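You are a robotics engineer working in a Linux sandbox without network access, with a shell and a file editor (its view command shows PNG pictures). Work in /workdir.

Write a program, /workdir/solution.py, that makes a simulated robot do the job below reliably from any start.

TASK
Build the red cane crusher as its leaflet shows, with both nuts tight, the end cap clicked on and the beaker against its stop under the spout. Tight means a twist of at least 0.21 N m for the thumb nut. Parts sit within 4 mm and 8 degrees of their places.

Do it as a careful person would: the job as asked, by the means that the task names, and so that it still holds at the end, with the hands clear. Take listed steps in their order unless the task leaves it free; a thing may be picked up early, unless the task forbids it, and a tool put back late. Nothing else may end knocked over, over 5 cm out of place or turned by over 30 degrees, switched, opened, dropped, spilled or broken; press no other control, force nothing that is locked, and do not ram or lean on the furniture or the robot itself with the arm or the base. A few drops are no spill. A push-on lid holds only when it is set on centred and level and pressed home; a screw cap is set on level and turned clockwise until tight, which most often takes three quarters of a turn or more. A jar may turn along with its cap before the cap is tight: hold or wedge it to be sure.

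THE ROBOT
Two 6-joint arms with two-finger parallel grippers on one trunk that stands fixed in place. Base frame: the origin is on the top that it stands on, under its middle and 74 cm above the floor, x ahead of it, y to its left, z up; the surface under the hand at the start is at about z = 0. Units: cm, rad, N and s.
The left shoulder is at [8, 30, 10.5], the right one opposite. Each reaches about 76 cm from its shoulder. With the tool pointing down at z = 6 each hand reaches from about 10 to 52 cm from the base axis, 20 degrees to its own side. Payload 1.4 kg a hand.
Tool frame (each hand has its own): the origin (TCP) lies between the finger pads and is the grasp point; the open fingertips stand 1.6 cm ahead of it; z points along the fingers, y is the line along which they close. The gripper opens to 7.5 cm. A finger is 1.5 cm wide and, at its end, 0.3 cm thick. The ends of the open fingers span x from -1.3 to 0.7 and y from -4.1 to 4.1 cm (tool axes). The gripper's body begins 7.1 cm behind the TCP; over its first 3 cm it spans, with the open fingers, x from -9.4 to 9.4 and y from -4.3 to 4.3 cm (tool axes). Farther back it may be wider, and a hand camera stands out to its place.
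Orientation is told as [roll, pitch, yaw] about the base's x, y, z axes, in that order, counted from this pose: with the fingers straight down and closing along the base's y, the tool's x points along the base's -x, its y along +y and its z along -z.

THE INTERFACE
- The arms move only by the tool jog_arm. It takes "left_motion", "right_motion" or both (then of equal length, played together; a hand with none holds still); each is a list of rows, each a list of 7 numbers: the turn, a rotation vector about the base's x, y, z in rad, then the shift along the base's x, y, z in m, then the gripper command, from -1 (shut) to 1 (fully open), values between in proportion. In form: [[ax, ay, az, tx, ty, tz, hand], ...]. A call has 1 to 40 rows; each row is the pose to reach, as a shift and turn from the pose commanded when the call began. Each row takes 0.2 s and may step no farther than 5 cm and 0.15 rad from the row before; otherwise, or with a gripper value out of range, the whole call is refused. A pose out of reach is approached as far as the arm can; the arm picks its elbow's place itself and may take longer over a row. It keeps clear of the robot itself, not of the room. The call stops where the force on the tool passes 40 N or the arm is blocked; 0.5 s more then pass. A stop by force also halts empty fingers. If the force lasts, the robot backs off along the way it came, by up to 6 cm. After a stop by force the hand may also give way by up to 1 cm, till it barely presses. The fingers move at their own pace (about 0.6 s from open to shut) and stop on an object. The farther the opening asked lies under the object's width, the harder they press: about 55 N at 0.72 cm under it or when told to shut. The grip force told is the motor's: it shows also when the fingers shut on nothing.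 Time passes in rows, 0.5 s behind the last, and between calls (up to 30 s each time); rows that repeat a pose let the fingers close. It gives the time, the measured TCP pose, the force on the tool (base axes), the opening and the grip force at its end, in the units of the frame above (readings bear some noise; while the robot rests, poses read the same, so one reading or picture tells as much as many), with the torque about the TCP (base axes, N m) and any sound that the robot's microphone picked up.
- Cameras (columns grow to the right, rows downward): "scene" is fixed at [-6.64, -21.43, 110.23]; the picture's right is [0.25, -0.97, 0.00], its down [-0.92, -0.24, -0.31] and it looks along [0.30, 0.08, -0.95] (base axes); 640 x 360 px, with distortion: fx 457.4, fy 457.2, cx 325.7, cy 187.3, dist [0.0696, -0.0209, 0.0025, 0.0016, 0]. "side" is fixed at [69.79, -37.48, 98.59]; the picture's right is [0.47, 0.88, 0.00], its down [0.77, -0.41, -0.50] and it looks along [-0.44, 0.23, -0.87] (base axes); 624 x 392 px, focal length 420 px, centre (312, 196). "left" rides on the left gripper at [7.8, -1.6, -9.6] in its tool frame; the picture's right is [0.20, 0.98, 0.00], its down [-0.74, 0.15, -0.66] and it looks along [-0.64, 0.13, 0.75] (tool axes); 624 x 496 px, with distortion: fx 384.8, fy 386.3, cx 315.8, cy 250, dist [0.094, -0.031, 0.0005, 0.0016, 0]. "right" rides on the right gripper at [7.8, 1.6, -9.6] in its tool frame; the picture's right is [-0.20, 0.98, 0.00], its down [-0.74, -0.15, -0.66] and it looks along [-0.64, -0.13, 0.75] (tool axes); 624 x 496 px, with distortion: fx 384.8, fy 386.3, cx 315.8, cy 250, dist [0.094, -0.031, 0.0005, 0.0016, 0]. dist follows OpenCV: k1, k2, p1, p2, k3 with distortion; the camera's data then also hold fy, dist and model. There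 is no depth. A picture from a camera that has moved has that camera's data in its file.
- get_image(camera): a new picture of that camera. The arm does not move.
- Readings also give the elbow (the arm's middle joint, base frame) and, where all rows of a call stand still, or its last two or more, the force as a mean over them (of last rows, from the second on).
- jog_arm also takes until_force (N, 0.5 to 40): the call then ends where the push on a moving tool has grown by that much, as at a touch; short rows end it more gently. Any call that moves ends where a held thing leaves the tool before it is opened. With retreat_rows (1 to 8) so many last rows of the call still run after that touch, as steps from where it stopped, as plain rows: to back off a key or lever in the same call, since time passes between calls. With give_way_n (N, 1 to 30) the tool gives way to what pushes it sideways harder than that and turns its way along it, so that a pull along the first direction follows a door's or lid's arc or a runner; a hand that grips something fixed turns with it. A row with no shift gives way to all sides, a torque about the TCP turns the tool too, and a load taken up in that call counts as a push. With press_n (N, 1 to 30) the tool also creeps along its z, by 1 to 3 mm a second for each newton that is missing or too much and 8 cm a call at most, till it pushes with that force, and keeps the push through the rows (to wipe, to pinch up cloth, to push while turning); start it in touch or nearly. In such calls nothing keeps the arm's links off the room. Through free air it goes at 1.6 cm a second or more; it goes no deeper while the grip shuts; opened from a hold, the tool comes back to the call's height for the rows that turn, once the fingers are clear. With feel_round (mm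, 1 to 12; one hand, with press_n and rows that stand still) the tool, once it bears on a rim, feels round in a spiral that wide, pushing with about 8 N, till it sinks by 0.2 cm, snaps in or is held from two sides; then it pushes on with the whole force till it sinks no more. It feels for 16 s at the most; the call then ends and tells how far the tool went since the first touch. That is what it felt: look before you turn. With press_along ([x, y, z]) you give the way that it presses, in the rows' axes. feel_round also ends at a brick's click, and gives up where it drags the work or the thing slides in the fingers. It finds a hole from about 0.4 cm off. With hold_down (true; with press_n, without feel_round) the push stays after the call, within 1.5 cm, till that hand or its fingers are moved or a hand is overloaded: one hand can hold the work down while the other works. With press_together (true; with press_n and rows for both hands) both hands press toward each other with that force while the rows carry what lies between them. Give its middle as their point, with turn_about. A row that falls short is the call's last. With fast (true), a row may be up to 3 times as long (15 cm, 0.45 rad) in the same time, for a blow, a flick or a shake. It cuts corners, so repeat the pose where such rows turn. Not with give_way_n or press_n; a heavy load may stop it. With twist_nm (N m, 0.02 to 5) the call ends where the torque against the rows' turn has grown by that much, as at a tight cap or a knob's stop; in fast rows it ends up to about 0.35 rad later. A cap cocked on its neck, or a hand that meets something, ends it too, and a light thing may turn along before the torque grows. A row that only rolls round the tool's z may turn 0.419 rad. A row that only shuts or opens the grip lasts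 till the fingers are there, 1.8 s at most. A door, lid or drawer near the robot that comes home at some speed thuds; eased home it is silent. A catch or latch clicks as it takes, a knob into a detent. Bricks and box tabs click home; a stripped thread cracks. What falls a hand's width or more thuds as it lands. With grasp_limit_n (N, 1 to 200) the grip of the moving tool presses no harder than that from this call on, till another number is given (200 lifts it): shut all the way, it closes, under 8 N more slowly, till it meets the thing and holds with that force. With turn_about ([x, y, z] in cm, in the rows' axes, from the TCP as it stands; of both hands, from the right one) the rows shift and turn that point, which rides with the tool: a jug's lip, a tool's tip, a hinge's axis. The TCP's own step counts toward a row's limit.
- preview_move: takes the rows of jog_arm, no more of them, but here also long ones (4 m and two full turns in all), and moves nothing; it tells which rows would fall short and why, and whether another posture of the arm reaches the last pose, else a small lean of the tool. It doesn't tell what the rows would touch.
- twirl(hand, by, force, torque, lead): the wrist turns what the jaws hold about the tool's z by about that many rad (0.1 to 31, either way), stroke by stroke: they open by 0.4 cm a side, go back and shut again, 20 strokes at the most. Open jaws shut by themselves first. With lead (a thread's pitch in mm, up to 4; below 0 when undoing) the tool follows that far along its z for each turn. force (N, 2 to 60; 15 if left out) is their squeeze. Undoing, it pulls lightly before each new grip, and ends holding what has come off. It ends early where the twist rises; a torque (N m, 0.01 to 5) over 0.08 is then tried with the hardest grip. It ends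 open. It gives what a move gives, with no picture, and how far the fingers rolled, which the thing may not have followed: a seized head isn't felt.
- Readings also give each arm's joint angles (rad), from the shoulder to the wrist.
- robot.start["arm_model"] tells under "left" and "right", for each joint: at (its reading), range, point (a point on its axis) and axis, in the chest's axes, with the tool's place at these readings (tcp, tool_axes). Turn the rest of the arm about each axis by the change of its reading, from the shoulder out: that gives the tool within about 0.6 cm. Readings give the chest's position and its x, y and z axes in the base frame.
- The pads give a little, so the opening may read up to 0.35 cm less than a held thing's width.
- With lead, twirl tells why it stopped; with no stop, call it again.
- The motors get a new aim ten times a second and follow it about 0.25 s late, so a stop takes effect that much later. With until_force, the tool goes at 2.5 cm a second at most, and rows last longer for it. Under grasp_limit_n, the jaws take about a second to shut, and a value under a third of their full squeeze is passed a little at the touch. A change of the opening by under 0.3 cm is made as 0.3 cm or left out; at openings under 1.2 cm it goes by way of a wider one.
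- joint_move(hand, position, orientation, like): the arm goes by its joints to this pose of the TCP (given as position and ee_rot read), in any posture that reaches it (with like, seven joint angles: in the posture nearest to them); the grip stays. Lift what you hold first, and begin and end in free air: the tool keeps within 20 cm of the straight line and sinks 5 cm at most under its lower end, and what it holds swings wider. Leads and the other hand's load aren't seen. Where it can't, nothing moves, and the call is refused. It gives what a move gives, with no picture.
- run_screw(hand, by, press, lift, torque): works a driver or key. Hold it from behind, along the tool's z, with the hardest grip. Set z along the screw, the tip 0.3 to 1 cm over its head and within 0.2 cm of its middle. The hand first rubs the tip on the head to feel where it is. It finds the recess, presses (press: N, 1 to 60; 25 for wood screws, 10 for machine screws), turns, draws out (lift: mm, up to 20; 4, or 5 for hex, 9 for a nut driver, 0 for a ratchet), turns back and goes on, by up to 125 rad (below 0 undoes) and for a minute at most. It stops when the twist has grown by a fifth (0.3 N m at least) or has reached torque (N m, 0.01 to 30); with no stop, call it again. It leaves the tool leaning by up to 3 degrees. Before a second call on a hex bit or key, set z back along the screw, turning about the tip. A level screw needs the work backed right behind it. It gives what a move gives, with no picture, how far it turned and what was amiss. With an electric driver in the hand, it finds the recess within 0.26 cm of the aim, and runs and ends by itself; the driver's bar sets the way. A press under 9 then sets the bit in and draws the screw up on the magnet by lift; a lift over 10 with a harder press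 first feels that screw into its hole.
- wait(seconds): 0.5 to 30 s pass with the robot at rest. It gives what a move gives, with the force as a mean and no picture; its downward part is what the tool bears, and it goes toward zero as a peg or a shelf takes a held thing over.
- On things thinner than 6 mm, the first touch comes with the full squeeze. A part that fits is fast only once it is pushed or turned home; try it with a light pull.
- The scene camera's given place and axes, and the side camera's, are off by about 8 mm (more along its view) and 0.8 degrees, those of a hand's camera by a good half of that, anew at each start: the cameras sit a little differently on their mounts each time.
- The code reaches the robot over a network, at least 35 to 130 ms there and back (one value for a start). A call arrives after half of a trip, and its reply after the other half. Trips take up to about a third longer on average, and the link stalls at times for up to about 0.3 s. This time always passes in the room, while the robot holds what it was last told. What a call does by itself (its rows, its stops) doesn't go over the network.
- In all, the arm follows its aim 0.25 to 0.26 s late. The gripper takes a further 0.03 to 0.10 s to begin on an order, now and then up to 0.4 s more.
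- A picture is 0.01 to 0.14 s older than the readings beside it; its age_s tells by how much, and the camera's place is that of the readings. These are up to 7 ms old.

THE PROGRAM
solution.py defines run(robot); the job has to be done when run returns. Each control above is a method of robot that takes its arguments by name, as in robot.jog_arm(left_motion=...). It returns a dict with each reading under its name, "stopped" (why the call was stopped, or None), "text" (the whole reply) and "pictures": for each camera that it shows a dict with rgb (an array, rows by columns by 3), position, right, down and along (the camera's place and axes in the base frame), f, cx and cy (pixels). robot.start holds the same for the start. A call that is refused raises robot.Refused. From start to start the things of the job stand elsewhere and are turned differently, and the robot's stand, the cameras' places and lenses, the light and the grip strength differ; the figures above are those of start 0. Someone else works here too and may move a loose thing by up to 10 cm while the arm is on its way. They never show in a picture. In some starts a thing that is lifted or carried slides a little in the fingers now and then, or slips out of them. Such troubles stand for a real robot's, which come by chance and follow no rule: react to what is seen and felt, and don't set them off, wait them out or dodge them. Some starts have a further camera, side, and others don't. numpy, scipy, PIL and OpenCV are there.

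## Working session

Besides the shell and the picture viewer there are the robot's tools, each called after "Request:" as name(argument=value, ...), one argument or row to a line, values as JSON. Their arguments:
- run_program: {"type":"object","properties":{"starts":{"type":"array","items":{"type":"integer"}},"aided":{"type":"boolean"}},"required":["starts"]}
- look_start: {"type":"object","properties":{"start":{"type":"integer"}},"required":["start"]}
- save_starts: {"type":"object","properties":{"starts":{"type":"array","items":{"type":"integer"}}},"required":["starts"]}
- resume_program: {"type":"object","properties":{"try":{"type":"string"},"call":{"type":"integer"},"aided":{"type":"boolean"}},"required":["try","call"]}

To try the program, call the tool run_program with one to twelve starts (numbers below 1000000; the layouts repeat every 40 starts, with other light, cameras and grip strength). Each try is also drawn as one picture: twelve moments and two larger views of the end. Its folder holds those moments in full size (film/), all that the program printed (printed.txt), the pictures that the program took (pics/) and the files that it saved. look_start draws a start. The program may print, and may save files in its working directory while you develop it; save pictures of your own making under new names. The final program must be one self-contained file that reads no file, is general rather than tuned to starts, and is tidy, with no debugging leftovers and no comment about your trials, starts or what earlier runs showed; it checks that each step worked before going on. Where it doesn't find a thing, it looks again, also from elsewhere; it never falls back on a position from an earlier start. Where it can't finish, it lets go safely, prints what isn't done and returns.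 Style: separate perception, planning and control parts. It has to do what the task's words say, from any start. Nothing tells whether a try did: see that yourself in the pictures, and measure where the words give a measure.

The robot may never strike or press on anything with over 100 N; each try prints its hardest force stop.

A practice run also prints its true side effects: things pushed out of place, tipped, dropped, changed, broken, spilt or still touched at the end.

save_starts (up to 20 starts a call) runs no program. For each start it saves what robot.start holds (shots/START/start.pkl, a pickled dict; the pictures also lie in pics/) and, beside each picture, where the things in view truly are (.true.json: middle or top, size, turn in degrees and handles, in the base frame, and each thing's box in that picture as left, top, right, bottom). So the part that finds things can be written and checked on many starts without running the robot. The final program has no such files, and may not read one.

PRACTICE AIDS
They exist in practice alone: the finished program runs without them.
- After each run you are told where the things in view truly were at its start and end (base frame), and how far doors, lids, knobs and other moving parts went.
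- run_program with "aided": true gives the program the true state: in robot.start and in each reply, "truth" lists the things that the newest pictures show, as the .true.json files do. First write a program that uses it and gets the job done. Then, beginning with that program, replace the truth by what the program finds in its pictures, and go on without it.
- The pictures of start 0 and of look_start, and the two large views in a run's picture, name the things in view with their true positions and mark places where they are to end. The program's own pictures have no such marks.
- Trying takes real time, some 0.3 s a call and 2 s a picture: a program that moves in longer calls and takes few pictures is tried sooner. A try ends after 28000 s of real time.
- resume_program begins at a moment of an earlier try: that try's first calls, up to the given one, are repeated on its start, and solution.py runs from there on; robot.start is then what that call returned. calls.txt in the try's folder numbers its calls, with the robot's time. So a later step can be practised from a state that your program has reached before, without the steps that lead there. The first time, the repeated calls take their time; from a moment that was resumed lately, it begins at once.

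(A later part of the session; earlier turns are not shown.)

```bash
cd /workdir && sed -n 235,451p src/f_find.py; cat tmp/mkG.py; grep -n "def grounded" -A8 dev/lib.py src/*.py
```

```text
    def levels(self, point, within, below=2.5):
        """The heights of the surfaces near a point."""
        around = heading(np.arange(24) * np.pi / 12) * np.linspace(0, within, 5)[:, None, None]
        return np.unique(self.ground(point + around.reshape(-1, 3), below).round(2))


def grounded(scene, kind, at):
    """A part's pose, set on the level under it if it nearly stands there."""
    if abs(at[2, 2]) > np.cos(4.5 * DEG):
        at = turn_about(carry(at, kind.shape.middle), rot_onto(at[:3, 2], np.sign(at[2, 2]) * Z)) @ at
    corners = carry(at, kind.corners)
    lowest = corners[corners[:, 2] < corners[:, 2].min() + 0.05].mean(0)
    gap = min(corners[:, 2].min() - scene.levels(lowest, 6.0 if kind is PLATE else 1.5, lowest[2] + 0.5), key=abs)
    return shifted(at, -gap * Z) if abs(gap) < 0.35 else at


def best_views(pictures, point, size, count, screens):
    """The pictures that show a place best."""
    probes = point + size * np.r_[np.eye(3)[:2], -np.eye(3)[:2], [0 * Z]]

    def merit(picture):
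        seen = picture.shows(probes)
        seen[seen] = unhidden(probes[seen], picture.eye(), screens)
        return seen.mean() ** 2 / norm(picture.eye() - point) * min(1.0, 0.3 + unit(picture.eye() - point)[2])

    merits = {picture: merit(picture) for picture in pictures if picture.faces(point, size)}
    return [picture for picture in sorted(merits, key=merits.get, reverse=True) if merits[picture] > 0.003][:count]


def find_fixtures(scene, pictures):
    """Adds the two boards, the three leaflet stands and other large things to the scene."""
    y = scene.base.frame.at[1, 3]
    chart, screens = Chart((-6, 72), (y - 85, y + 95), 0.5), scene.screens()
    tints, seen = overview(pictures, scene.wood, chart, [0.0, BOARD_TOP], screens)

    def placed(shape, starts, span):
        views = best_views(pictures, carry(starts[0], shape.middle), 12, 10, ())
        shifts = lattice(*[np.arange(-half, half + 0.1, 0.15) for half in span], [0])
        at = max((seek(shape, start @ spin(turn), views[:6], shifts, screens) for start in starts
                  for turn in np.arange(-3, 3.1) * DEG), key=lambda found: found[0])[1]
        at = max((seek(shape, at @ spin(turn), views, shifts[norm(shifts) < 1], screens)
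                  for turn in np.arange(-1, 1.1, 0.5) * DEG), key=lambda found: found[0])[1]
        return refine(shape, at, views, screens, doubt([1e-4, 1e-4, 0.03], [1, 1, 0.01]), (3, 3, 3, 2.5, 2))[1:]

    pale = np.minimum(tints["pale"][1], 0.6) * (1 - tints["red"][1]) + 0.5 * tints["red"][1]
    for side, shape in BOARDS.items():
        spans = [(y + middle * side - 3.5, y + middle * side + 3.5) for middle in (31, 25, 37)]
        starts = [find_rectangle(chart, pale, (14, 14), np.arange(-21, 22, 1.5) * DEG, (16, 38), ys)[1] for ys in spans]
        fit, frame = placed(shape, starts, (1, 1))
        if fit > 0.3:
            scene.boards.append((shape, frame))
    odd, grey = (cv2.morphologyEx(tints[tint][0], cv2.MORPH_OPEN, disc(1.5 / chart.pitch)) for tint in ("odd", "grey"))
    wall = np.maximum.accumulate(grey * (chart.places[..., 0] > 42), 0)
    for turn, middle, inner in ((0, y + 9, y + 9), (np.pi, y + 56, y + 48), (np.pi, y - 38, y - 32)):
        at = find_rectangle(chart, wall, (4, 11), np.arange(-12, 13) * DEG, (46, 60), (inner - 1, inner + 1), 1.5)[1]
        at = at @ pose((-4, middle - inner, 0))
        fit, frame = 0.0, None
        for back in (0, 3, -3, 6):
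            if fit < 0.42:
                starts = [at @ pose((back + (17.2 if turn else 0), along, 0)) @ spin(turn) for along in (0, -4, 4)]
                fit, frame = max(placed(STAND, starts, (1.5, 2.2)), (fit, frame), key=lambda found: found[0])
        scene.stands.append((STAND, frame))
        if fit < 0.3:
            scene.clutter.append(block((-0.5, 18), (-27, 27), (0, 27)).moved(at))
    known = scene.solids() + TRUNK
    far = (np.abs(chart.places[..., 1] - y) > 50) & (seen[0] > 0.1)
    far &= np.min([solid.distance(chart.points(0.1)) for solid in known], 0) > 2
    large = cv2.morphologyEx(np.uint8((odd > 0.6) & far & (chart.places[..., 0] < 44)), cv2.MORPH_OPEN, disc(8))
    for outline in cv2.findContours(large, cv2.RETR_EXTERNAL, cv2.CHAIN_APPROX_SIMPLE)[0]:
        centre, size, angle = cv2.minAreaRect(np.float32(outline[:, 0, ::-1] * chart.pitch + chart.low))
        at = pose((*centre, 0)) @ spin(angle * DEG)
        scene.clutter += [Solid(at, np.r_[np.array(size) / 2 + rim, top], False) for rim, top in ((0, 9), (3, 1.5))]


def guesses(scene, kind, spot, upright):
    """Poses in which a kind may lie at a spot, each with the shifts over which to seek it."""
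    below = spot[2] + 0.3 if kind.shape.size < 3 else 2.5
    for tilt in kind.rests:
        flat = tilt % 180 == 0
        if upright == (flat and kind.fold != 1):
            axes = rot_about(X, tilt * DEG)
            extent = norm(((kind.corners - kind.shape.middle) @ axes.T)[:, :2]).max()
            span = 1.0 if extent < 1.8 else 1.6 if extent < 3.9 else 4.5
            steps = np.arange(-span, span + 0.01, 0.1 if span < 1.5 else 0.16)
            shifts = lattice(steps, steps, [0] if upright else scene.levels(spot, extent, below))
            if upright:
                shifts[:, 2] = scene.ground(spot + shifts, below)
            level = shifts[:, 2].mean()
            count = 1 if upright else int(9 * extent ** 0.85 * (1 if flat else min(1, abs(tilt) / 60)))
            for angle, own in lattice(np.arange(count) * 2 * np.pi / count, np.arange(3 if kind.fold > 1 else 1)):
                turned = rot_about(Z, angle) @ axes @ rot_about(Z, own * 10 * DEG)
                yield tilt, kind.resting(turned, spot, level), shifts - level * Z


def polish(shape, at, pictures, screens, bonus):
    """A better pose near a rough one, sought by turning the shape about one axis after the other."""
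    shifts, step = lattice(*[np.arange(-0.6, 0.61, 0.1)] * 3), min(0.7 / shape.size, 0.2)
    for axis, turns in ((Z, (-1, 0, 1)), (None, (-2, -1, 0, 1, 2)), (Z, (-0.5, 0, 0.5))):
        axis = unit(np.cross(Z, at[:3, 2] + 0.01 * X)) if axis is None else axis
        turned = [turn_about(carry(at, shape.middle), rot(axis * turn * step)) @ at for turn in turns]
        at = max((seek(shape, each, pictures, shifts, screens, bonus) for each in turned), key=lambda f: f[0])[1]
    return at


@dataclass(order=True)
class Match:
    """A part that may lie somewhere: the evidence for it, and how well it agrees with the pictures."""
    evidence: float = -np.inf
    fit: float = 0.0
    part: Part = field(default=None, compare=False)


def judge(scene, kind, at, views, screens, cov):
    """A kind's match with views, settled from a rough pose."""
    weight, fit, frame = refine(kind.shape, at, views, screens, cov, (3, 3, 2.5, 2))
    tinted = sum(cover(kind, scene.wood, frame.at, picture, 1).max() for picture in views)
    return Match((fit - 0.4) * weight + 0.7 * tinted, fit + 0.7 * tinted / (weight + 20), Part(kind, frame))


def identify(scene, pictures, spot, kinds, upright):
    """The best match of the kinds, upright or else, with what lies at a spot."""
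    screens = [solid for solid in scene.screens() if solid.distance(spot) < 22]
    views = best_views(pictures, spot, 2.0, 5, screens)
    bonuses = {kind: functools.partial(cover, kind, scene.wood) for kind in kinds}
    tried = [(*seek(kind.shape, at, views[:3 if kind.shape.size < 3 else 2], shifts, screens, bonuses[kind]), kind, tilt)
             for kind in kinds if len(views) > 1 for tilt, at, shifts in guesses(scene, kind, spot, upright)]
    cov = doubt(3 * DEG, [0.4, 0.4, 0.1]) if upright else doubt(6 * DEG, 0.4)
    chosen, best = [], Match()
    for _, at, kind, tilt in sorted(tried, key=lambda entry: -entry[0]):
        if len(chosen) < (3 if upright else 5) and chosen.count((kind, tilt)) < 2:
            chosen.append((kind, tilt))
            if not upright:
                at = polish(kind.shape, at, views[:3], screens, bonuses[kind])
            best = max(best, judge(scene, kind, at, views, screens, cov))
    if not upright and best.part and best.part.kind in ROLLS:
        either_way = best.part.frame.at @ turn_about(4.45 * Z, rot_about(X, np.array([0, np.pi])))
        best = max(judge(scene, kind, at, views, screens, cov) for kind in kinds if kind in ROLLS for at in either_way)
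    return best


def sign_maps(scene, pictures, chart, on_crusher):
    """Maps of the signs of parts, each as (sign, levels, values on them, least value of a peak, distance of peaks).
    Beside the tints, the signs are the ribs of a lying roll and the plumb sides of a thin sleeve or a thick roll."""
    plain = [0.9, 2.3, 3.3, 4.2] + [8.8, 17.9] * on_crusher
    levels, asides = np.array([(z, 0) for z in plain] + [(3, 0.94), (5.5, 0.94), (8, 0.94), (9.3, 0.59), (10.7, 0.59),
                                                         (3.7, 2.1), (6.3, 2.1)]).T
    tints, seen = overview(pictures, scene.wood, chart, levels, scene.screens(scene.parts), asides)
    tints = {tint: values * ramp(seen, 0, 0.8) for tint, values in tints.items()}

    def blurred(values, blur):
        return cv2.GaussianBlur(values, (0, 0), blur / chart.pitch)

    def opened(values, radius):
        return cv2.morphologyEx(values, cv2.MORPH_OPEN, disc(radius / chart.pitch))

    searches = [("brass", [0, 1], 0.1, 0.5), ("black", [0, 1], 0.15, 0.7), ("red", [1], 0.25, 2.0), ("grey", [1, 2], 0.18, 0.9)]
    searches += [(tint, [k], 0.25, 0.5) for tint in ("brass", "black") for k in (4, 5)] * on_crusher
    for tint, picked, least, blur in searches:
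        maps = [blurred(values, blur) for values in tints[tint][picked]]
        yield tint, levels[picked], [each - 0.9 * opened(each, min(5 * blur, 7.0)) for each in maps], least, 3 * blur
    yield "ribbed", [2.5] * 2, [blurred(opened(blurred(each, 0.5), 1.2), 0.7) for each in tints["ribbed"][2:4]], 0.15, 3.0
    sleeve, shaft, body = (blurred(each.mean(0), 0.18) for each in np.split(tints["plumb"][-7:], (3, 5)))
    yield "thin", [5.5], [sleeve], 0.42, 2.0
    yield "thick", [5.5], [np.sqrt(shaft * body)], 0.38, 3.0


def spots_in(scene, pictures, xs, ys, on_crusher=False):
    """Places that show a sign of a part, the clearest first, as (sign, point)."""
    chart, spots = Chart(xs, ys, 0.33), []
    for sign, levels, maps, least, apart in sign_maps(scene, pictures, chart, on_crusher):
        for place, value in chart.peaks(np.max(maps, 0), least, apart):
            point = np.r_[place, levels[np.argmax([chart.read(values, place) for values in maps])]]
            if scene.is_open(point, sign != "grey") and point[2] - scene.ground(point, point[2]) < 6.1:
                if sign == "red":
                    zone = [(middle - 8, middle + 8) for middle in place]
                    point[:2] = find_rectangle(chart, maps[0], (10, 3), np.arange(0, 180, 10) * DEG, *zone)[1][:2, 3]
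                by_foot = sign != "brass" and min(solid.distance(point * [1, 1, 0]) for solid in FOOT_PLATES) < 2
                spots.append((value * {"brass": 2.0, "ribbed": 0.8}.get(sign, 1.0) * (0.3 if by_foot else 1), sign, point))
    return [spot[1:] for spot in sorted(spots, key=lambda spot: -spot[0])]


def kinds_at(scene, sign, spot):
    """The missing kinds that may lie at a spot which no known part takes up."""
    if any(solid.distance(spot) < 0.9 for part in scene.parts for solid in part.solids()):
        return []
    return [kind for kind in scene.missing() if sign in kind.signs]


def has_room(scene, part):
    """Whether such a part is missing, and nothing known stands where it does."""
    inside = carry(part.frame.at, part.kind.balls[:, :3])
    return (part.kind in scene.missing() and inside[:, 2].min() > 0 and scene.is_open(part.middle(), True)
            and all(solid.distance(inside).min() > -0.1 for solid in scene.walls())
            and all(solid.distance(part.middle()) > 0.5 for other in scene.parts for solid in other.solids()))


def accept(scene, match, fit, evidence):
    """Adds a match's part to the scene if it is good enough and has room there."""
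    part = match.part
    if match.fit > fit and match.evidence > evidence and has_room(scene, part):
        part.frame = Frame(grounded(scene, part.kind, part.frame.at), doubt(3 * DEG, 0.2))
        scene.parts.append(part)
        log("ok", part.kind.name, part.middle(), round(match.evidence), match.fit, round(np.arccos(0.999999 * part.frame.at[2, 2]) / DEG))
        return True
    return False


def find_plain_parts(scene, pictures, xs, ys, on_crusher=False):
    """Adds the missing parts that pictures of a zone show beyond doubt. Returns the spots at which others may lie."""
    spots = spots_in(scene, pictures, xs, ys, on_crusher)
    for sign, spot in spots[:80]:
        kinds = kinds_at(scene, sign, spot)
        if kinds and sign != "ribbed":
            match = identify(scene, pictures, spot, kinds, sign != "red")
            accept(scene, match, 0.62 if sign in ("thin", "thick") else 0.72, 70)
    return spots
exec(open('/workdir/dev/fake.py').read())
# scenes for the harness: listed parts are replaced by the truth where the found one is wrong
for s in range(40):
    f=scene_file(s)
    if not os.path.exists(f): continue
    d=pickle.load(open(f,'rb'));S=unpack_scene(d);G=gauge(s,S.base.frame.at);note=[]
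    TT=[t for t in truth(s) if t['name'] in TN]
    for kind in (SHORT_ROLL,LONG_ROLL,SLEEVE):
        T=[t for t in TT if TN[t['name']] is kind];F=[p for p in S.parts if p.kind is kind]
        for t in T:
            c=carry(G,t['centre']);near=[p for p in F if norm(p.middle()-c)<.9]
            if near: F.remove(near[0])
            else:
                if 'axes' not in t and t['tilt']>5: A=rot_about(Z,(t['yaw']-90)*DEG)@rot_about(Y,np.pi/2);S.parts.append(Part(kind,Frame(pose(c-A@kind.shape.middle,A),None)))
                else: S.parts.append(Part(kind,Frame(pose(c-kind.shape.middle),None)));note.append('+'+kind.name)
        for p in F: S.parts.remove(p);note.append('-'+kind.name)
    S.parts=[p for p in S.parts if p.kind is not CRANK or p.middle()[0]<44]
    d['parts']=[(p.kind.name,p.frame.at) for p in S.parts];pickle.dump(d,open(f'/workdir/tmp/G{s}.pkl','wb'))
    c=[p.middle().round() for p in S.parts if p.kind is CRANK]
    if 0: print(s,f[9:24],note,[k.name for k in S.missing()],c)
src/f_find.py:242:def grounded(scene, kind, at):
src/f_find.py-243-    """A part's pose, set on the level under it if it nearly stands there."""
src/f_find.py-244-    if abs(at[2, 2]) > np.cos(4.5 * DEG):
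src/f_find.py-245-        at = turn_about(carry(at, kind.shape.middle), rot_onto(at[:3, 2], np.sign(at[2, 2]) * Z)) @ at
src/f_find.py-246-    corners = carry(at, kind.corners)
src/f_find.py-247-    lowest = corners[corners[:, 2] < corners[:, 2].min() + 0.05].mean(0)
src/f_find.py-248-    gap = min(corners[:, 2].min() - scene.levels(lowest, 6.0 if kind is PLATE else 1.5, lowest[2] + 0.5), key=abs)
src/f_find.py-249-    return shifted(at, -gap * Z) if abs(gap) < 0.35 else at
src/f_find.py-250-
```

```bash
cd /workdir && cat dev/lib.py | cut -c1-220; python3 - <<'EOF'
exec(open('/workdir/dev/lib.py').read())
for s in (0,3): print([(t['name'],np.round(t['centre'],1).tolist()) for t in truth(s) if 'bush' in t['name'] or t['name'] not in TN])
EOF
```

```text
import sys,pickle,glob,time,os
os.environ['OMP_NUM_THREADS']='1'
sys.path.insert(0,'/workdir');sys.path.insert(0,'/workdir/tmp')
from mont import mont
from truth import truth
exec(compile(''.join(open(f).read() for f in sorted(glob.glob('/workdir/src/*.py'))),'/workdir/tmp/all.py','exec'))
open('/workdir/tmp/all.py','w').write(''.join(open(f).read() for f in sorted(glob.glob('/workdir/src/*.py'))))
cv2.setNumThreads(1)
np.set_printoptions(precision=2,suppress=True,linewidth=170)
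NOM={h:Arm(h) for h in HANDS}
def rpy(e): return Rotation.from_euler('xyz',e).as_matrix()@TOOL_DOWN
def old(run):
    out=[]
    for f in sorted(glob.glob(f'/workdir/runs/{run}/p*.pkl')):
        d=pickle.load(open(f,'rb'))
        if d['cam'] in HANDS and d['tag']!='grip':
            L=d['last'];d['q']={h:NOM[h].joints_for(pose(L[h+'_position'],rpy(L[h+'_ee_rot']))) for h in HANDS};d['shot']=d['r']['pictures'][d['cam']];out.append(d)
    return out
def oldpic(d,M,cov=doubt(.12*DEG,.05)):
    h=d['cam'];B=[M[k].balls(M[k].true_joints(d['q'][k]),hand_balls(k,d['last'][k+'_opening'])) for k in HANDS]
    return Picture(d['shot'],h,d['q'][h],Frame(M[h].camera(d['q'][h])[0],cov),B)
def models(): return {h:Arm(h) for h in HANDS}
def showm(M):
    for h in HANDS: v=M[h].values;print('  ',h,'off',v[:6]/DEG,'sag',v[6:12]/DEG,'mount',v[12:15]/DEG,v[15:18],'foot',v[18:21]/DEG,v[21:])
def loadK(s):
    D=old(f'005_start{s}')+(old(f'008_start{s}') if s!=22 else [])
    a,b,cams,sup,*_=pickle.load(open(f'/workdir/tmp/K{s}.pkl','rb'));M=models();M['left'].values=a;M['right'].values=b
    P=[oldpic(d,M) for d in D]
    for p,c,n in zip(P,cams,sup):
        if n>60: p.frame.at=c;p.frame.cov=doubt(.05*DEG,.03)
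        p.n=n
    return P,M
def tri(obs):
    A=0;b=0
    for p,px in obs:
        r=unit(p.frame.at[:3,:3]@np.r_[p.slopes([px])[0],1]);m=np.eye(3)-np.outer(r,r);A=A+m;b=b+m@p.eye()
    x=np.linalg.solve(A,b);return x,max(norm(p.project(x)[0]-px) for p,px in obs)
def draw(o,size=300,pad=1.15,mark=True,r=12):
    pts,px,n,w=o.lay();c=(px.min(0)+px.max(0))/2;half=max(12,(px.max(0)-px.min(0)).max()/2*pad);k=size/2/half
    M=np.array([[-k,0,size/2+k*c[0]],[0,-k,size/2+k*c[1]]]);im=cv2.warpAffine((255*(o.picture.rgb[:,:,::-1]/255.)**0.8).astype(np.uint8),M,(size,size),flags=cv2.INTER_CUBIC)
    if mark:
        for p in px@M[:,:2].T+M[:,2]: cv2.circle(im,tuple(np.round(p*16).astype(int)),r,(255,255,0),-1,cv2.LINE_AA,4)
    return im

def survey(run,M=None):
    """pictures of a dev run, as the program would have them"""
    M=M or models();P=[]
    meta=pickle.load(open(f'/workdir/runs/{run}/meta.pkl','rb'));files=sorted(glob.glob(f'/workdir/runs/{run}/keep/*.png'));files=[f for f in files if not os.path.basename(f).startswith('000')]
    assert len(files)==len(meta),(len(files),len(meta))
    for m,f in zip(meta,files):
        L=m['last'];q={h:NOM[h].joints_for(pose(L[h+'_position'],rpy(L[h+'_ee_rot']))) for h in HANDS}
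        d=dict(cam=m['cam'],last=L,q=q,shot=dict(m['lens'],rgb=cv2.imread(f)[:,:,::-1].copy()))
        P.append(oldpic(d,M));P[-1].d=d
    return P,M
def sheet(P,cols=6,scale=.42,out='/workdir/tmp/a.png'):
    ims=[]
    for k,p in enumerate(P):
        im=np.ascontiguousarray((p if isinstance(p,np.ndarray) else p.rgb)[::-1,::-1,::-1]);cv2.putText(im,str(k),(5,45),0,1.6,(0,255,255),3);ims.append(im)
    mont(ims,cols,out,scale)
def calib(run):
    """survey pictures with their (cached) unanchored calibration"""
    P,M=survey(run);f=f'/workdir/tmp/U{run}.pkl'
    if not os.path.exists(f):
        C=Calibration(M,P);pickle.dump((M['left'].values,M['right'].values,{k:v for k,v in vars(C).items() if k not in('arms','pictures')}),open(f,'wb'));return P,M,C
    M['left'].values,M['right'].values,v=pickle.load(open(f,'rb'));C=Calibration.__new__(Calibration);vars(C).update(v,arms=M,pictures=P);C._place_cameras();return P,M,C
def reball(P,M):
    for p in P: p.place_robot([M[k].balls(M[k].true_joints(p.d['q'][k]),hand_balls(k,p.d['last'][k+'_opening'])) for k in HANDS])
def tbase(s):
    b=[t for t in truth(s%40) if t['name']=='crusher base'][0];return b['centre'][:2],b['yaw']
def anchored(s):
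    run=f'012_start{s}';P,M=survey(run)
    M['left'].values,M['right'].values,v,b=pickle.load(open(f'/workdir/tmp/A{run}.pkl','rb'));C=Calibration.__new__(Calibration);vars(C).update(v,arms=M,pictures=P);C._place_cameras();reball(P,M);return P,M,C,b
def gauge(s,b):
    c,y=tbase(s);return b@inverse(pose((*c,0))@spin(y*DEG))
def crops(P,x,n=3,half=9,size=380):
    x=np.array(x,float);c=[p for p in P if p.shows(x+np.array([[0,0,0],[2,2,0],[-2,-2,0],[2,-2,0],[-2,2,0]]),15).all()];c.sort(key=lambda p:norm(p.eye()-x));out=[]
    for p in c[:n]:
        px,d=p.project(x);k=size/2/(half*p.focal[0]/d)
        out.append(cv2.warpAffine((255*(p.rgb[:,:,::-1]/255.)**0.8).astype(np.uint8),np.array([[-k,0,size/2+k*px[0]],[0,-k,size/2+k*px[1]]]),(size,size),flags=cv2.INTER_CUBIC))
    return out+[np.zeros((size,size,3),np.uint8)]*(n-len(out))
TN={'brass bush':BUSH,'short roll':SHORT_ROLL,'long roll':LONG_ROLL,'spacer sleeve':SLEEVE,'top plate':PLATE,'gear':GEAR,'juice beaker':BEAKER,'thumb nut':NUT,'crank':CRANK,'end cap':CAP}
def unpack_scene(d):
    K={k.name:k for k in COUNTS};S=Scene(Part(BASE,Frame(d['base'],None)),d['wood'] if isinstance(d['wood'],tuple) else tuple(tuple(d['wood'][h]) for h in HANDS))
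    S.boards=[(BOARDS[k],Frame(a,None)) for k,a in d['boards']];S.stands=[(STAND,Frame(a,None)) for a in d['stands']];S.clutter=[Solid(*c) for c in d['clutter']]
    S.parts=[Part(K[n],Frame(grounded(S,K[n],a),doubt(3*DEG,.2))) for n,a in d['parts']];return S
def run_truth(run):
    T={}
    for m in pickle.load(open(f'/workdir/runs/{run}/meta.pkl','rb')):
        for t in m['truth'] or []: T.setdefault((t['name'],tuple(np.round(t['centre']))),t)
    return list(T.values())
def compare(s,S,T):
    G=gauge(s,S.base.frame.at);bad=[];seen=set()
    for t in T:
        k=TN.get(t['name'])
        if k:
            c=carry(G,t['centre']);c=[(norm(p.middle()-c),np.arccos(.999999*p.frame.at[2,2])/DEG,i) for i,p in enumerate(S.parts) if p.kind is k]
            e,tl,i=min(c) if c else (99,0,-1);seen.add(i)
            if e>.8 or abs(tl-t['tilt'])>8: bad.append(f"{t['name']}@{t['centre']}/{t['tilt']:.0f}: {e:.1f},{tl:.0f}")
    return bad,[f'{p.kind.name}@{p.middle().round()}' for i,p in enumerate(S.parts) if i not in seen]
def stage1(run,n=45):
    """far pictures (calibrated), later pictures, scene without parts"""
    f=f'/workdir/tmp/F{run}.pkl';d=pickle.load(open(f'/workdir/runs/{run}/scene.pkl','rb'))
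    P,M=survey(run)
    if not os.path.exists(f):
        C=Calibration(M,P[:n]);reball(P[:n],M);S=unpack_scene(d);B=Part(BASE,Frame(find_base(P[:n]),None));C.anchor([B],(20,10,5,3,3,3,3,3,3,2.5,2.5,2))
        G=B.frame.at@inverse(S.base.frame.at);L=[Part(p.kind,Frame(G@p.frame.at,None)) for p in S.parts if p.kind is not GEAR and abs(p.frame.at[2,2])>.9999]
        C.anchor([B]+L,(3,3,2.5,2,1.6));G=S.base.frame.at@inverse(B.frame.at)
        pickle.dump([G@p.frame.at for p in P[:n]],open(f,'wb'))
    for h in HANDS: M[h].values=d['values'][h]
    for p in P: p.frame.at=M[p.hand].camera(p.read)[0];p.frame.cov=doubt(.2*DEG,.08)
    reball(P,M)
    for p,c in zip(P,pickle.load(open(f,'rb'))): p.frame.at=c;p.frame.cov=None
    S=unpack_scene(d);S.found,S.parts=S.parts,[];return P[:n],P[n:],S,M
[('crusher base', [24.2, -6.3, 9.3]), ('brass bush', [18.2, 31.8, 2.1]), ('brass bush', [20.4, 13.2, 2.1]), ('brass bush', [28.6, 20.8, 2.1]), ('brass bush', [43.0, 29.2, 2.1]), ('brass bush', [39.3, 41.9, 0.9]), ('brass bush', [28.2, 29.3, 2.1])]
[('crusher base', [28.2, 4.1, 9.3]), ('brass bush', [28.0, 46.3, 2.1]), ('brass bush', [41.1, 32.7, 2.2]), ('brass bush', [26.3, 22.7, 2.1]), ('brass bush', [16.1, 43.6, 2.1]), ('brass bush', [16.4, 27.6, 2.1]), ('brass bush', [16.2, 37.5, 2.1])]
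```

```bash
cd /workdir && cat > tmp/f1.py <<'EOF'
exec(open('/workdir/dev/lib.py').read())
src=open('/workdir/src/f_find.py').read();src=src[src.index('def find_fixtures'):src.index('def guesses')].replace("        scene.stands.append((STAND, frame))","        scene.stands.append((STAND, frame));FIT.append('%.2f(%.1f,%.0f|%.1f,%.0f)'%(fit,(frame.at@pose((17.2 if turn else 0,0,0)))[0,3],wrap(yaw_of(frame.at),np.pi)/DEG,at[0,3],yaw_of(at)/DEG))")
exec(src)
for run in sys.argv[1:]:
    P,Q,S,M=stage1(run);S.boards=[];S.stands=[];S.clutter=[];FIT=[];find_fixtures(S,P);print(run,*FIT,len(S.boards),flush=True)
    if run=='024_start0':
        V=best_views(P,carry(S.stands[0][1].at,STAND.middle),12,4,());mont([draw(Outline(p,STAND,S.stands[0][1],S.screens()),500,r=9) for p in V],2,'/workdir/tmp/a.png',1)
EOF
(python3 tmp/f1.py 024_start{0,2,4,9,12,16,18,20} > tmp/o1.txt 2>&1 &  python3 tmp/f1.py 025_start{13,14,17,22,24,25,26,27} > tmp/o2.txt 2>&1; wait); cat tmp/o1.txt tmp/o2.txt
```

```text
024_start0 0.32(50.3,5|49.5,9) 0.82(49.6,0|49.5,0) 0.55(49.7,0|49.5,0) 2
024_start2 0.63(50.4,-0|50.0,0) 0.60(48.8,-0|49.0,0) 0.66(48.2,-0|48.0,0) 2
024_start4 0.55(48.1,-3|48.5,0) 0.62(48.2,-0|48.0,0) 0.73(47.7,0|47.5,0) 2
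024_start9 0.55(49.0,1|49.0,0) 0.67(49.6,0|49.5,0) 0.74(49.7,-0|49.5,0) 2
024_start12 0.52(47.1,0|42.5,0) 0.77(44.3,-0|44.0,0) 0.76(44.2,-0|44.0,0) 2
024_start16 0.63(50.7,2|51.0,0) 0.60(49.2,-0|49.0,0) 0.40(48.9,-0|49.0,0) 2
024_start18 0.60(49.1,-4|49.0,0) 0.69(48.2,-1|48.0,0) 0.54(47.2,-1|47.0,0) 2
024_start20 0.53(49.2,2|49.5,0) 0.64(48.1,0|48.5,0) 0.78(48.7,0|48.5,0) 2
025_start13 0.71(48.8,-3|49.0,0) 0.60(49.7,-0|49.5,0) 0.72(49.5,-0|49.5,0) 2
025_start14 0.56(48.2,-3|48.5,0) 0.67(47.7,0|47.5,0) 0.80(48.2,0|48.0,0) 2
025_start17 0.57(47.4,-1|47.5,0) 0.76(47.6,0|47.5,0) 0.51(48.6,-0|48.5,0) 2
025_start22 0.48(44.8,5|44.5,5) 0.62(43.9,0|44.0,0) 0.80(44.1,0|44.0,0) 2
025_start24 0.51(47.7,1|48.0,0) 0.85(47.5,0|47.5,0) 0.65(47.3,-0|47.0,0) 2
025_start25 0.59(47.8,0|48.0,0) 0.69(48.3,0|48.5,0) 0.83(48.4,0|48.5,0) 2
025_start26 0.58(49.1,-4|49.5,-3) 0.71(48.8,0|48.5,0) 0.48(48.0,0|48.5,0) 2
025_start27 0.55(47.5,-0|47.5,0) 0.34(45.1,-3|48.5,0) 0.66(48.7,1|48.5,0) 2
```

View /workdir/tmp/a.png

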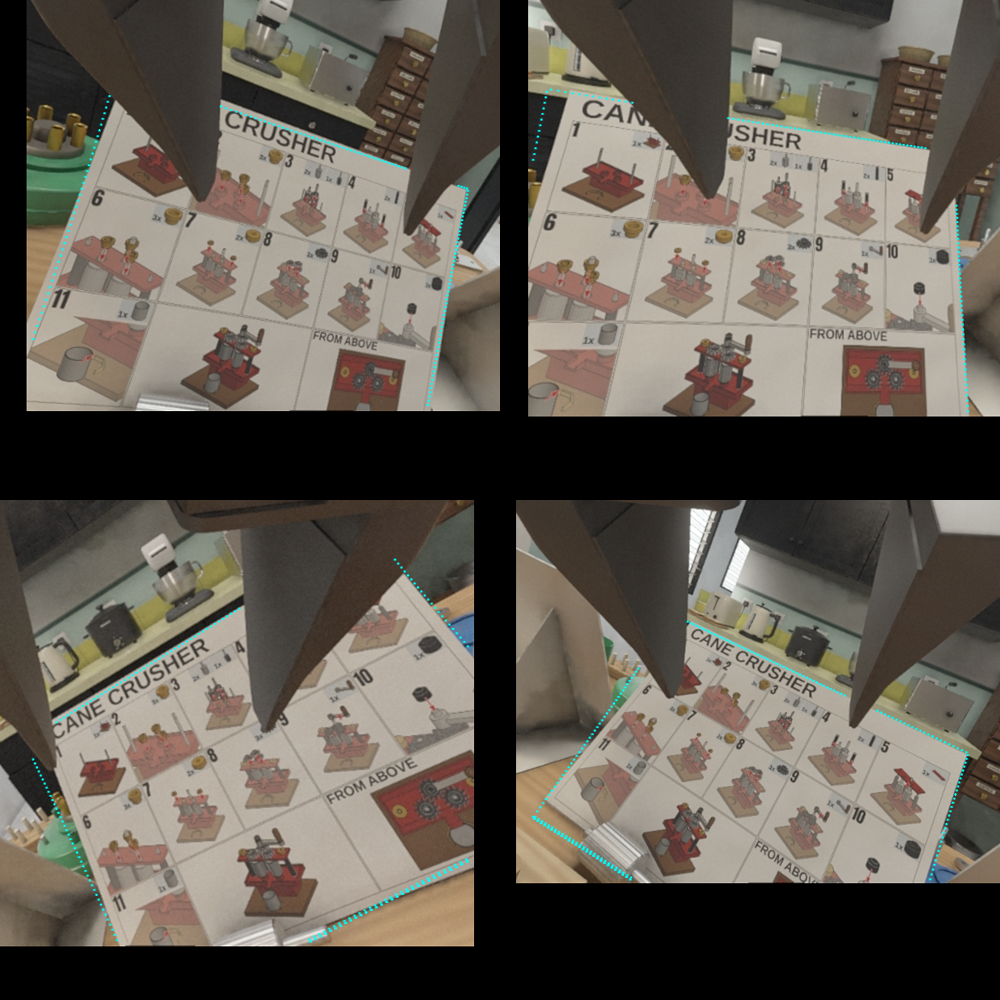

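```bash
cd /workdir && cp -r src bak/src_ctx9a && cat dev/sub.py && cat > tmp/p.py <<'EOF'
import sys;sys.path.insert(0,'/workdir/dev')
from sub import *
# ---- graded clearance
sub('h_plan','MOST_STRAIN = 0.07\n','MOST_STRAIN = 0.07\nGRAZE = 0.3\n')
sub('h_plan','''        gaps[gaps > 0] = np.minimum(gaps[gaps > 0], space.clearance(postures[gaps > 0], 1.5, SLOPE))
''','''        free = gaps > -GRAZE
        gaps[free] = np.minimum(gaps[free], space.clearance(postures[free], 1.5, SLOPE))
''')
between('h_plan','    efforts = (0.08 / np.maximum(room','def way_in','''    tight = 0.7 * np.exp(-gaps / 0.4) - 30 * np.minimum(gaps, 0)
    failed = sum(4 * np.exp(-(travel_between(q[-1], bad) / 0.4) ** 2) for bad in space.arm.failed_in)
    efforts = 0.08 / np.maximum(room, 0.01) + 0.6 * (1 + tools[:, 2, 2]) + 0.5 * stretch ** 2 + 1.5 * blind
    return np.where(gaps > -GRAZE, efforts + tight + failed, np.inf)


''')
sub('j_hands','for more in (2.0, 1.3, 0.7):','for more in (2.0, 1.3, 0.8, 0.5):')
sub('j_hands','if best[1] < -0.15:','if best[1] < -GRAZE - 0.1:')
sub('h_path','large = np.flatnonzero(radii > 0.6)','large = np.flatnonzero(radii > 0.45)')
# ---- grips
sub('c_shape','''[Grip((0, 0, 5.0), 4.28, 0.0), Grip((0, 0, 6.4), 4.28, 0.4), Grip((0, 0, 9.3), 1.18, 0.0, effort=0.3)],''',
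'''[Grip((0, 0, 5.0), 4.28, 0.0), Grip((0, 0, 6.4), 4.28, 0.4), Grip((0, 0, 9.3), 1.18, 0.0, effort=0.3),
                   Grip((0, 0, 3.2), 4.28, 1.25, effort=6.0), Grip((0, 0, 5.6), 4.28, 1.25, effort=6.0),
                   Grip((0, 0, 8.6), 1.18, effort=4.0), Grip((0, 0, 10.6), 1.18, effort=4.0)],''')
sub('c_shape','''[Grip((0, 0, 1.4), 2.5, past=(0.68, 0.18)), Grip((0, 0, 0.45), 1.74, past=(0.3, 0.5), effort=0.2)],''',
'''[Grip((0, 0, 1.4), 2.5, past=(0.68, 0.18)), Grip((0, 0, 0.45), 1.74, past=(0.3, 0.5), effort=0.2),
             Grip((0, 0, 1.4), 2.5, 1.3, past=(0.1, 0.1), effort=5.0)],''')
between('c_shape','PLATE = Kind(','NUT = Kind(','''PLATE = Kind("top plate", _plate_shape(), ("red",), (0,), 1,
             [Grip((x, 0, 0.4), 6.0, past=(0.65, 0.65), turns=2) for x in (0, -3, 3, -6.6, 6.6)]
             + [Grip((x, 0, 0.4), 6.0, past=(0.27, 0.27), effort=3.0, turns=2) for x in (0, -3, 3)], mass=0.17)
''')
sub('c_shape','[Grip((0, 0, 1.3), 2.6, past=(0.9, 0.5)), Grip((8.8, 0, 4.2), 2.2, effort=4.0)],','''[Grip((0, 0, 1.3), 2.6, past=(0.9, 0.5)), Grip((8.8, 0, 4.2), 2.2, effort=4.0),
              Grip((8.8, 0, 3.3), 2.2, 1.3, effort=8.0)],''')
# ---- hand-over
sub('h_plan','''    """One move of a part by one hand: into its seat, or onto the table, where `rest` holds the poses in which it
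    is let go and in which it then lies."""''','''    """One move of a part by one hand: into its seat, to the other hand for the leg `then`, or onto the table, where
    `rest` holds the poses in which it is let go and in which it then lies."""''')
sub('h_plan','''    effort: float = 0.0


class Handling''','''    effort: float = 0.0
    then: "Leg" = None


class Handling''')
sub('h_plan','''def levelled(''','''@functools.cache
def passing_efforts(kind):
    """The effort of passing a flat part from each hold of either hand to each hold of the other."""
    balls = hand_balls("left", 0.0)
    balls = balls[np.argsort(-balls[:, 3])]
    balls = balls[np.unique(np.round(balls[:, [0, 2]] / 2.2), axis=0, return_index=True)[1]]
    holds, possible = (np.concatenate([holds_for(kind, grip)[k].reshape(-1, *shape) for grip in kind.grips])
                       for k, shape in enumerate([(4, 4), ()]))
    own = np.repeat([grip.effort / 2 + 1.5 * kind.mass * abs(grip.point[0]) for grip in kind.grips], 2 * len(LEANS))
    places, gaps = carry(holds[possible], balls[:, :3])[..., ::2], np.zeros((len(holds), len(holds)))
    for row, mine in zip(np.flatnonzero(possible), places):
        apart = cdist(places.reshape(-1, 2), mine).reshape(len(places), len(balls), -1)
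        gaps[row, possible] = (apart - balls[:, 3] - balls[:, 3:]).min((1, 2))
    efforts = np.where(gaps > 3.8, LEG_EFFORT + own + own[:, None] + 1.5 * ramp(-gaps, -6, -3.8), np.inf)
    return np.block([[efforts + np.inf, efforts], [efforts, efforts + np.inf]])


def levelled(''')
sub('h_plan','''        rests, via = [None], np.zeros(len(onward), int)
''','''        if self.kind is PLATE:
            return self._passes(taking, onward)
        rests, via = [None], np.zeros(len(onward), int)
''')
sub('h_plan','''    def _leg(self, taking, best''','''    def _passes(self, taking, direct):
        """The first of the legs by which the part best goes from hand to hand till it is held as its seat asks."""
        passing, later = passing_efforts(self.kind), [direct]
        for _ in range(3):
            later.append(np.minimum(direct, (passing + later[-1]).min(1)))
        efforts = self._merged(taking) + later.pop()
        if np.isinf(efforts).all():
            raise Trouble(f"no way to bring the {self.kind.name} to its seat")
        index = efforts.argmin()
        first = last = self._leg(taking, index, None, efforts.min())
        while later and (passing[index] + later[-1]).min() < direct[index]:
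            index = (passing[index] + later.pop()).argmin()
            last.then = self._leg(taking, index, None, 0.0)
            last = last.then
        return first

    def _leg(self, taking, best''')
sub('h_plan','''def side_view(''','''def meeting_pose(spaces, holds, rng):
    """A part's pose in free air in which both hands can take their holds on it, and draw back from them."""
    poses = pose(rng.uniform((18, -28, 10), (42, 28, 38), (60000, 3)), Rotation.random(60000, rng).as_matrix())
    for hand, space in spaces.items():
        poses = poses[space.arm.room(space.arm.joints_for(poses @ holds[hand])) > 0.15]
    efforts, q = np.zeros(len(poses)), {}
    for hand, space in spaces.items():
        q[hand] = space.arm.joints_for(poses @ holds[hand])
        efforts += 2 * ramp(-space.clearance(q[hand]), -4, -1.5)
        efforts += sum(posture_efforts(space, poses @ holds[hand] @ pose(-back * Z), [0 * Z]) for back in (0, 5)) / 2
    left, right = (spaces[hand].arm for hand in HANDS)
    for k in np.argsort(efforts)[:40]:
        beside = right.balls(q["right"][k], hand_balls("right", FULL_OPENING))
        if efforts[k] < 12 and Space(left, hand_balls("left", FULL_OPENING), [], beside).clearance(q["left"][k]) > 0.7:
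            log("meeting", len(poses), efforts[k], poses[k][:3, 3], poses[k][:3, 2])
            return poses[k]
    raise Trouble("the hands find no place to meet")


def side_view(''')
between('h_plan','def rests_for(','def standing(','''def rests_for(scene, part):
    """Poses in which a part may be let go on the table, each with the pose in which it then lies."""
    kind, tall = part.kind, standing(scene.solids([part]) + TRUNK)
    axis = X if kind.fold == 1 else Y
    for spot in free_spots(scene, tall, 8 if kind.fold == 1 else 5):
        for tilts, angle in itertools.product(kind.puts, np.arange(8) * np.pi / 4):
            if tilts[0] or not angle or kind.fold == 1:
                turns = [rot_about(Z, angle) @ rot_about(axis, tilt * DEG) for tilt in tilts]
                rest = [kind.resting(turn, spot, spot[2] + 0.05) for turn in turns]
                corners = spot + 1.08 * (carry(rest[0], kind.corners) - spot)
                inside = carry(rest[0], kind.balls[:, :3])
                if (min((solid.distance(inside) - kind.balls[:, 3]).min() for solid in tall) > 1.4
                        and (kind.fold != 1 or np.abs(scene.ground(corners) - spot[2]).max() < 0.3)):
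                    yield rest


''')
sub('h_plan','def free_spots(scene, tall, size, count=5):\n    """Level places of a size on','def free_spots(scene, tall, count):\n    """Level places on')
sub('h_plan','scene.levels(points[k], size + 0.7)','scene.levels(points[k], 3.2)')
sub('f_find','''            and all(solid.distance(inside).min() > -0.1 for solid in scene.walls())''','''            and all(solid.distance(inside).min() > -0.1 for solid in scene.walls() + scene.floors(2.5))''')
# ---- control
between('k_work','    def take(self, leg):','    def check_hold(','''    def take(self, leg, alone=True):
        """Shuts a hand on a part in a leg's hold. Unless it is `alone`, the other arm has to stay where it is."""
        part, hand, drive = leg.part, leg.hand, self.drive
        grasp = part.frame.world() @ leg.hold
        self.tried = hand, self.arms[hand].joints_for(grasp)
        opening, back = self.approach(hand, part, leg.grip, grasp)
        self.go(hand, self.arms[hand].joints_for(shifted(grasp, back)), opening, alone)
        for share, span in ((0.3, 1.0), (0.0, 0.3)):
            before = part.frame.world()
            if self.sighted(part, drive.picture(hand), span, alone) < 0.45 and not part.seat:
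                raise Missed(f"the {part.kind.name} is not where it was")
            grasp = follows(part.kind, before, part.frame.world(), leg.grip.point) @ grasp
            drive.reach(hand, shifted(grasp, share * back))
        log("at grasp", step_between(drive.tool(hand), grasp)[3:])
        self.close_on(hand, part, leg.grip)

    def pick(self, leg):
        shift = way_off(self.scene, leg.part)
        try:
            self.take(leg)
        except Missed:
            self.withdraw(leg.hand)
            self.forget(leg.part)
            raise
        self.drive.load[leg.hand] = leg.part.kind.mass
        self.drive.reach(leg.hand, shifted(self.drive.tool(leg.hand), shift))

    def hand_over(self, leg):
        """Passes a held part to the other hand, which takes it in a leg's hold."""
        drive, part, taker, giver = self.drive, leg.part, leg.hand, OTHER[leg.hand]
        self.check_hold(giver)
        holds = {giver: inverse(self.in_tool(giver)), taker: leg.hold}
        spaces = {hand: Space(self.arms[hand], self.riding(hand), self.scene.solids()) for hand in HANDS}
        self.go(giver, self.arms[giver].joints_for(meeting_pose(spaces, holds, self.rng) @ holds[giver]))
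        self.check_hold(giver)
        at, riding = drive.tool(giver) @ self.in_tool(giver), self.held.pop(giver).frame
        part.loosen(at)
        self.scene.parts.append(part)
        try:
            self.take(leg, False)
        except Trouble:
            with contextlib.suppress(Trouble):
                self.withdraw(taker)
            self.scene.parts.remove(part)
            part.frame, self.held[giver] = riding, part
            raise
        drive.load[taker] = part.kind.mass
        drive.relax(giver)
        drive.fingers(giver, FULL_OPENING)
        drive.reach(giver, drive.tool(giver) @ pose(-5 * Z))
        self.park(giver)

''')
between('k_work','    def sighted(self','        log("sighted"','''    def sighted(self, part, picture, span, lying):
        """Corrects the pose of a part, lying or in the air, by a fresh picture. Tells how well the two then agree."""
        shape, screens, picture.frame.cov = part.kind.shape, self.scene.screens([part]), None
        steps = np.arange(-span, span + 0.01, 0.06)
        plane = np.eye(3) if lying else picture.frame.at[:3, :3]
        at = seek(shape, part.frame.world(), [picture], lattice(steps, steps, [0]) @ plane.T, screens)[1]
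        flat = lying and abs(at[2, 2]) > 0.997
        cov = doubt(np.array([1, 1, 5] if flat else [4, 4, 5]) * DEG, (0.4, 0.4, 0.15 if lying else 0.4))
        weight, fit, frame = refine(shape, at, [picture], screens, cov, (3, 3, 3, 2.5, 2, 1.6))
''')
sub('j_hands','''            if not part.seat:
                self.forget(part)
            raise Trouble(f"the fingers did not get''','''            raise Missed(f"the fingers did not get''')
sub('l_build','self.done, self.rest, self.misses = 0, None, 0','self.done, self.leg, self.misses = 0, None, 0')
sub('l_build','self.rest, self.misses = leg.rest, 0','self.leg, self.misses = leg, 0')
sub('l_build','''            elif self.rest:
                self.put(hand, [self.rest])
''','''            elif self.leg.rest:
                self.put(hand, [self.leg.rest])
            elif self.leg.then:
                log("PASS", self.leg.then.hand, self.leg.then.grip.point, np.arctan2(-self.leg.then.hold[2, 0], -self.leg.then.hold[2, 2]) / DEG)
                self.hand_over(self.leg.then)
                self.leg, self.misses = self.leg.then, 0
''')
EOF
python3 tmp/p.py; sed -n 1,45p src/a_geom.py
```

```text
def sub(f,a,b,n=1):
    f=f if '/' in f else [x for x in __import__('glob').glob('/workdir/src/%s*.py'%f)][0]
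    s=open(f).read();assert a in s,(f,a);open(f,'w').write(s.replace(a,b) if n==0 else s.replace(a,b,n))
def between(f,a,b,new):
    """replace from the start of a up to (not including) b; b None = to the end"""
    f=f if '/' in f else [x for x in __import__('glob').glob('/workdir/src/%s*.py'%f)][0]
    s=open(f).read();i=s.index(a);j=len(s) if b is None else s.index(b,i+1);open(f,'w').write(s[:i]+new+s[j:])
"""Builds the cane crusher with two arms. Units: cm, rad, N, s; poses are 4 x 4 matrices in the base frame."""
import contextlib
import functools
import itertools
from dataclasses import dataclass, field

import cv2
import numpy as np
from scipy import ndimage, sparse
from scipy.linalg import block_diag
from scipy.sparse.csgraph import connected_components
from scipy.spatial import ConvexHull
from scipy.spatial.transform import Rotation

X, Y, Z = np.eye(3)
DEG = np.pi / 180
HANDS = ("left", "right")


def log(*words):
    pass


def snap(*words):
    pass


class Trouble(Exception):
    """A step did not work."""


# ======================================================================================================================
# Geometry
# ======================================================================================================================

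def norm(v, keep=False):
    length = np.sqrt(np.einsum("...i,...i", v, v))
    return length[..., None] if keep else length


def unit(v):
    v = np.asarray(v, float)
    return v / np.maximum(norm(v, True), 1e-12)
```

```bash
cd /workdir && cat > tmp/p.py <<'EOF'
import sys;sys.path.insert(0,'/workdir/dev')
from sub import *
sub('a_geom','from scipy.spatial.transform','from scipy.spatial.distance import cdist\nfrom scipy.spatial.transform')
sub('a_geom','''    """A step did not work."""
''','''    """A step did not work."""


class Missed(Trouble):
    """A part was not where a hand went for it."""
''')
sub('/workdir/tmp/mkG.py',"    S.parts=[p for p in S.parts if p.kind is not CRANK","""    for p in list(S.parts):
        if min(x.distance(carry(p.frame.at,p.kind.balls[:,:3])).min() for x in S.floors(2.5) if not np.allclose(x.at,p.solids()[0].at))<-.1 and abs(p.frame.at[2,2])>.97:
            print(s,'sunk',p.kind.name,p.middle());p.frame.at=p.kind.resting(rot_onto(p.frame.at[:3,2],np.sign(p.frame.at[2,2])*Z)@p.frame.at[:3,:3],p.middle(),2.2 if p.kind is PLATE else 1.2)
    if s==0: d['clutter']=[c for c in d['clutter'] if c[1][2]<13]
    S.parts=[p for p in S.parts if p.kind is not CRANK""")
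EOF
python3 tmp/p.py; python3 tmp/mkG.py; time python3 dev/fake.py 2; grep -E "LEG 8|PASS|meeting" tmp/fake2.log
```

```text
3 sunk bush [15.54 43.67  0.85]
19 sunk top plate [ 37.88 -41.     2.08]
30 sunk end cap [ 16.42 -42.03   0.62]
2 legs 22 sim 797 cpu 60 7:['the right hand cannot bring the part there as it holds it', 'the right hand cannot bring the part there as it holds it']
LEG 8 top plate left [ 40.62 -12.07   2.6 ] 30.0 (-3, 0, 0.4) False 11.02
PASS right (3, 0, 0.4) 75.0
meeting 750 3.11 [20.77  3.96 13.82] [-0.16 -0.06  0.99]
real	1m0.844s
user	0m50.118s
sys	0m9.618s
```

```bash
cd /workdir && grep -E "LEG [67]|TROUBLE|plan sleeve" tmp/fake2.log; ./fk.sh > tmp/fk2.txt; cut -c1-250 tmp/fk2.txt
```

```text
plan sleeve 1.1 1.1
LEG 6 sleeve left [ 32.62 -16.51   5.35] 30.0 (0, 0, 4.2) False 2.22
plan sleeve 0.6 1.8
LEG 7 sleeve right [ 32.03 -22.31   5.35] -52.5 (0, 0, 4.2) False 2.34
TROUBLE the right hand cannot bring the part there as it holds it
TROUBLE the right hand cannot bring the part there as it holds it
plan sleeve 0.6 0.9
LEG 7 sleeve left [14.  11.1  4.2] -45.0 (0, 0, 4.2) False 1.53
Still running in the background as job /tmp/bash_jobs.1000/3a0f7afc6b0f (pid 2976).
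```

```bash
cd /workdir && cut -c1-250 tmp/fk2.txt | sed 's/cannot bring the part there as it holds it/CBPT/g'; grep -c PASS tmp/fake*.log | grep -v ":0" | tr '\n' ' ' | sed 's/tmp.fake//g;s/.log//g'
```

```text
0 legs 22 sim 767 cpu 88 0:['no free way for the right arm']
1 legs 19 sim 651 cpu 52 FAIL 17:no crank is to be found
2 legs 22 sim 797 cpu 53 7:['the right hand CBPT', 'the right hand CBPT']
3 legs 19 sim 708 cpu 54 FAIL 13:no thumb nut is to be found
4 legs 21 sim 737 cpu 52
5 legs 20 sim 706 cpu 50 FAIL 17:no crank is to be found
6 legs 23 sim 789 cpu 70
7 legs 21 sim 756 cpu 59 10:['the left hand CBPT', 'the left hand CBPT']
8 legs 19 sim 679 cpu 58 FAIL 17:no crank is to be found
9 legs 21 sim 744 cpu 73
10 legs 20 sim 678 cpu 48 FAIL 17:no crank is to be found
11 legs 20 sim 710 cpu 50 10:['no free way for the right arm'] FAIL 11:no bush is to be found 19:['the left hand CBPT', 'the left hand CBPT']
12 legs 21 sim 746 cpu 82 6:['no free way for the left arm'] FAIL 19:no hand can take the beaker there
13 legs 22 sim 753 cpu 58
14 legs 23 sim 748 cpu 93 FAIL 6:no free way for the left arm
15 legs 18 sim 644 cpu 48 FAIL 16:no gear is to be found FAIL 17:no crank is to be found FAIL 18:no end cap is to be found
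16 legs 23 sim 833 cpu 71 8:['the hands find no place to meet', 'the hands find no place to meet']
17 legs 22 sim 801 cpu 60
18 legs 20 sim 759 cpu 52 2:['no free way for the right arm']
19 legs 21 sim 723 cpu 55
20 legs 19 sim 685 cpu 55 FAIL 13:no hand can take the thumb nut up
21 legs 23 sim 805 cpu 90
22 legs 24 sim 836 cpu 77
23 legs 22 sim 745 cpu 50 7:['no free way for the left arm']
24 legs 23 sim 740 cpu 66
25 legs 22 sim 753 cpu 56
26 legs 21 sim 763 cpu 44
27 legs 20 sim 753 cpu 38
30 legs 21 sim 727 cpu 44 FAIL 13:no thumb nut is to be found 18:['the right hand CBPT', 'the right hand CBPT']
34 legs 20 sim 675 cpu 69 FAIL 13:no thumb nut is to be found
37 legs 23 sim 813 cpu 49 7:['the right hand CBPT', 'the right hand CBPT']
10:1 12:1 13:1 15:1 16:4 17:2 18:1 2:1 22:2 23:1 26:1 27:2 6:2 7:1 9:2 
```

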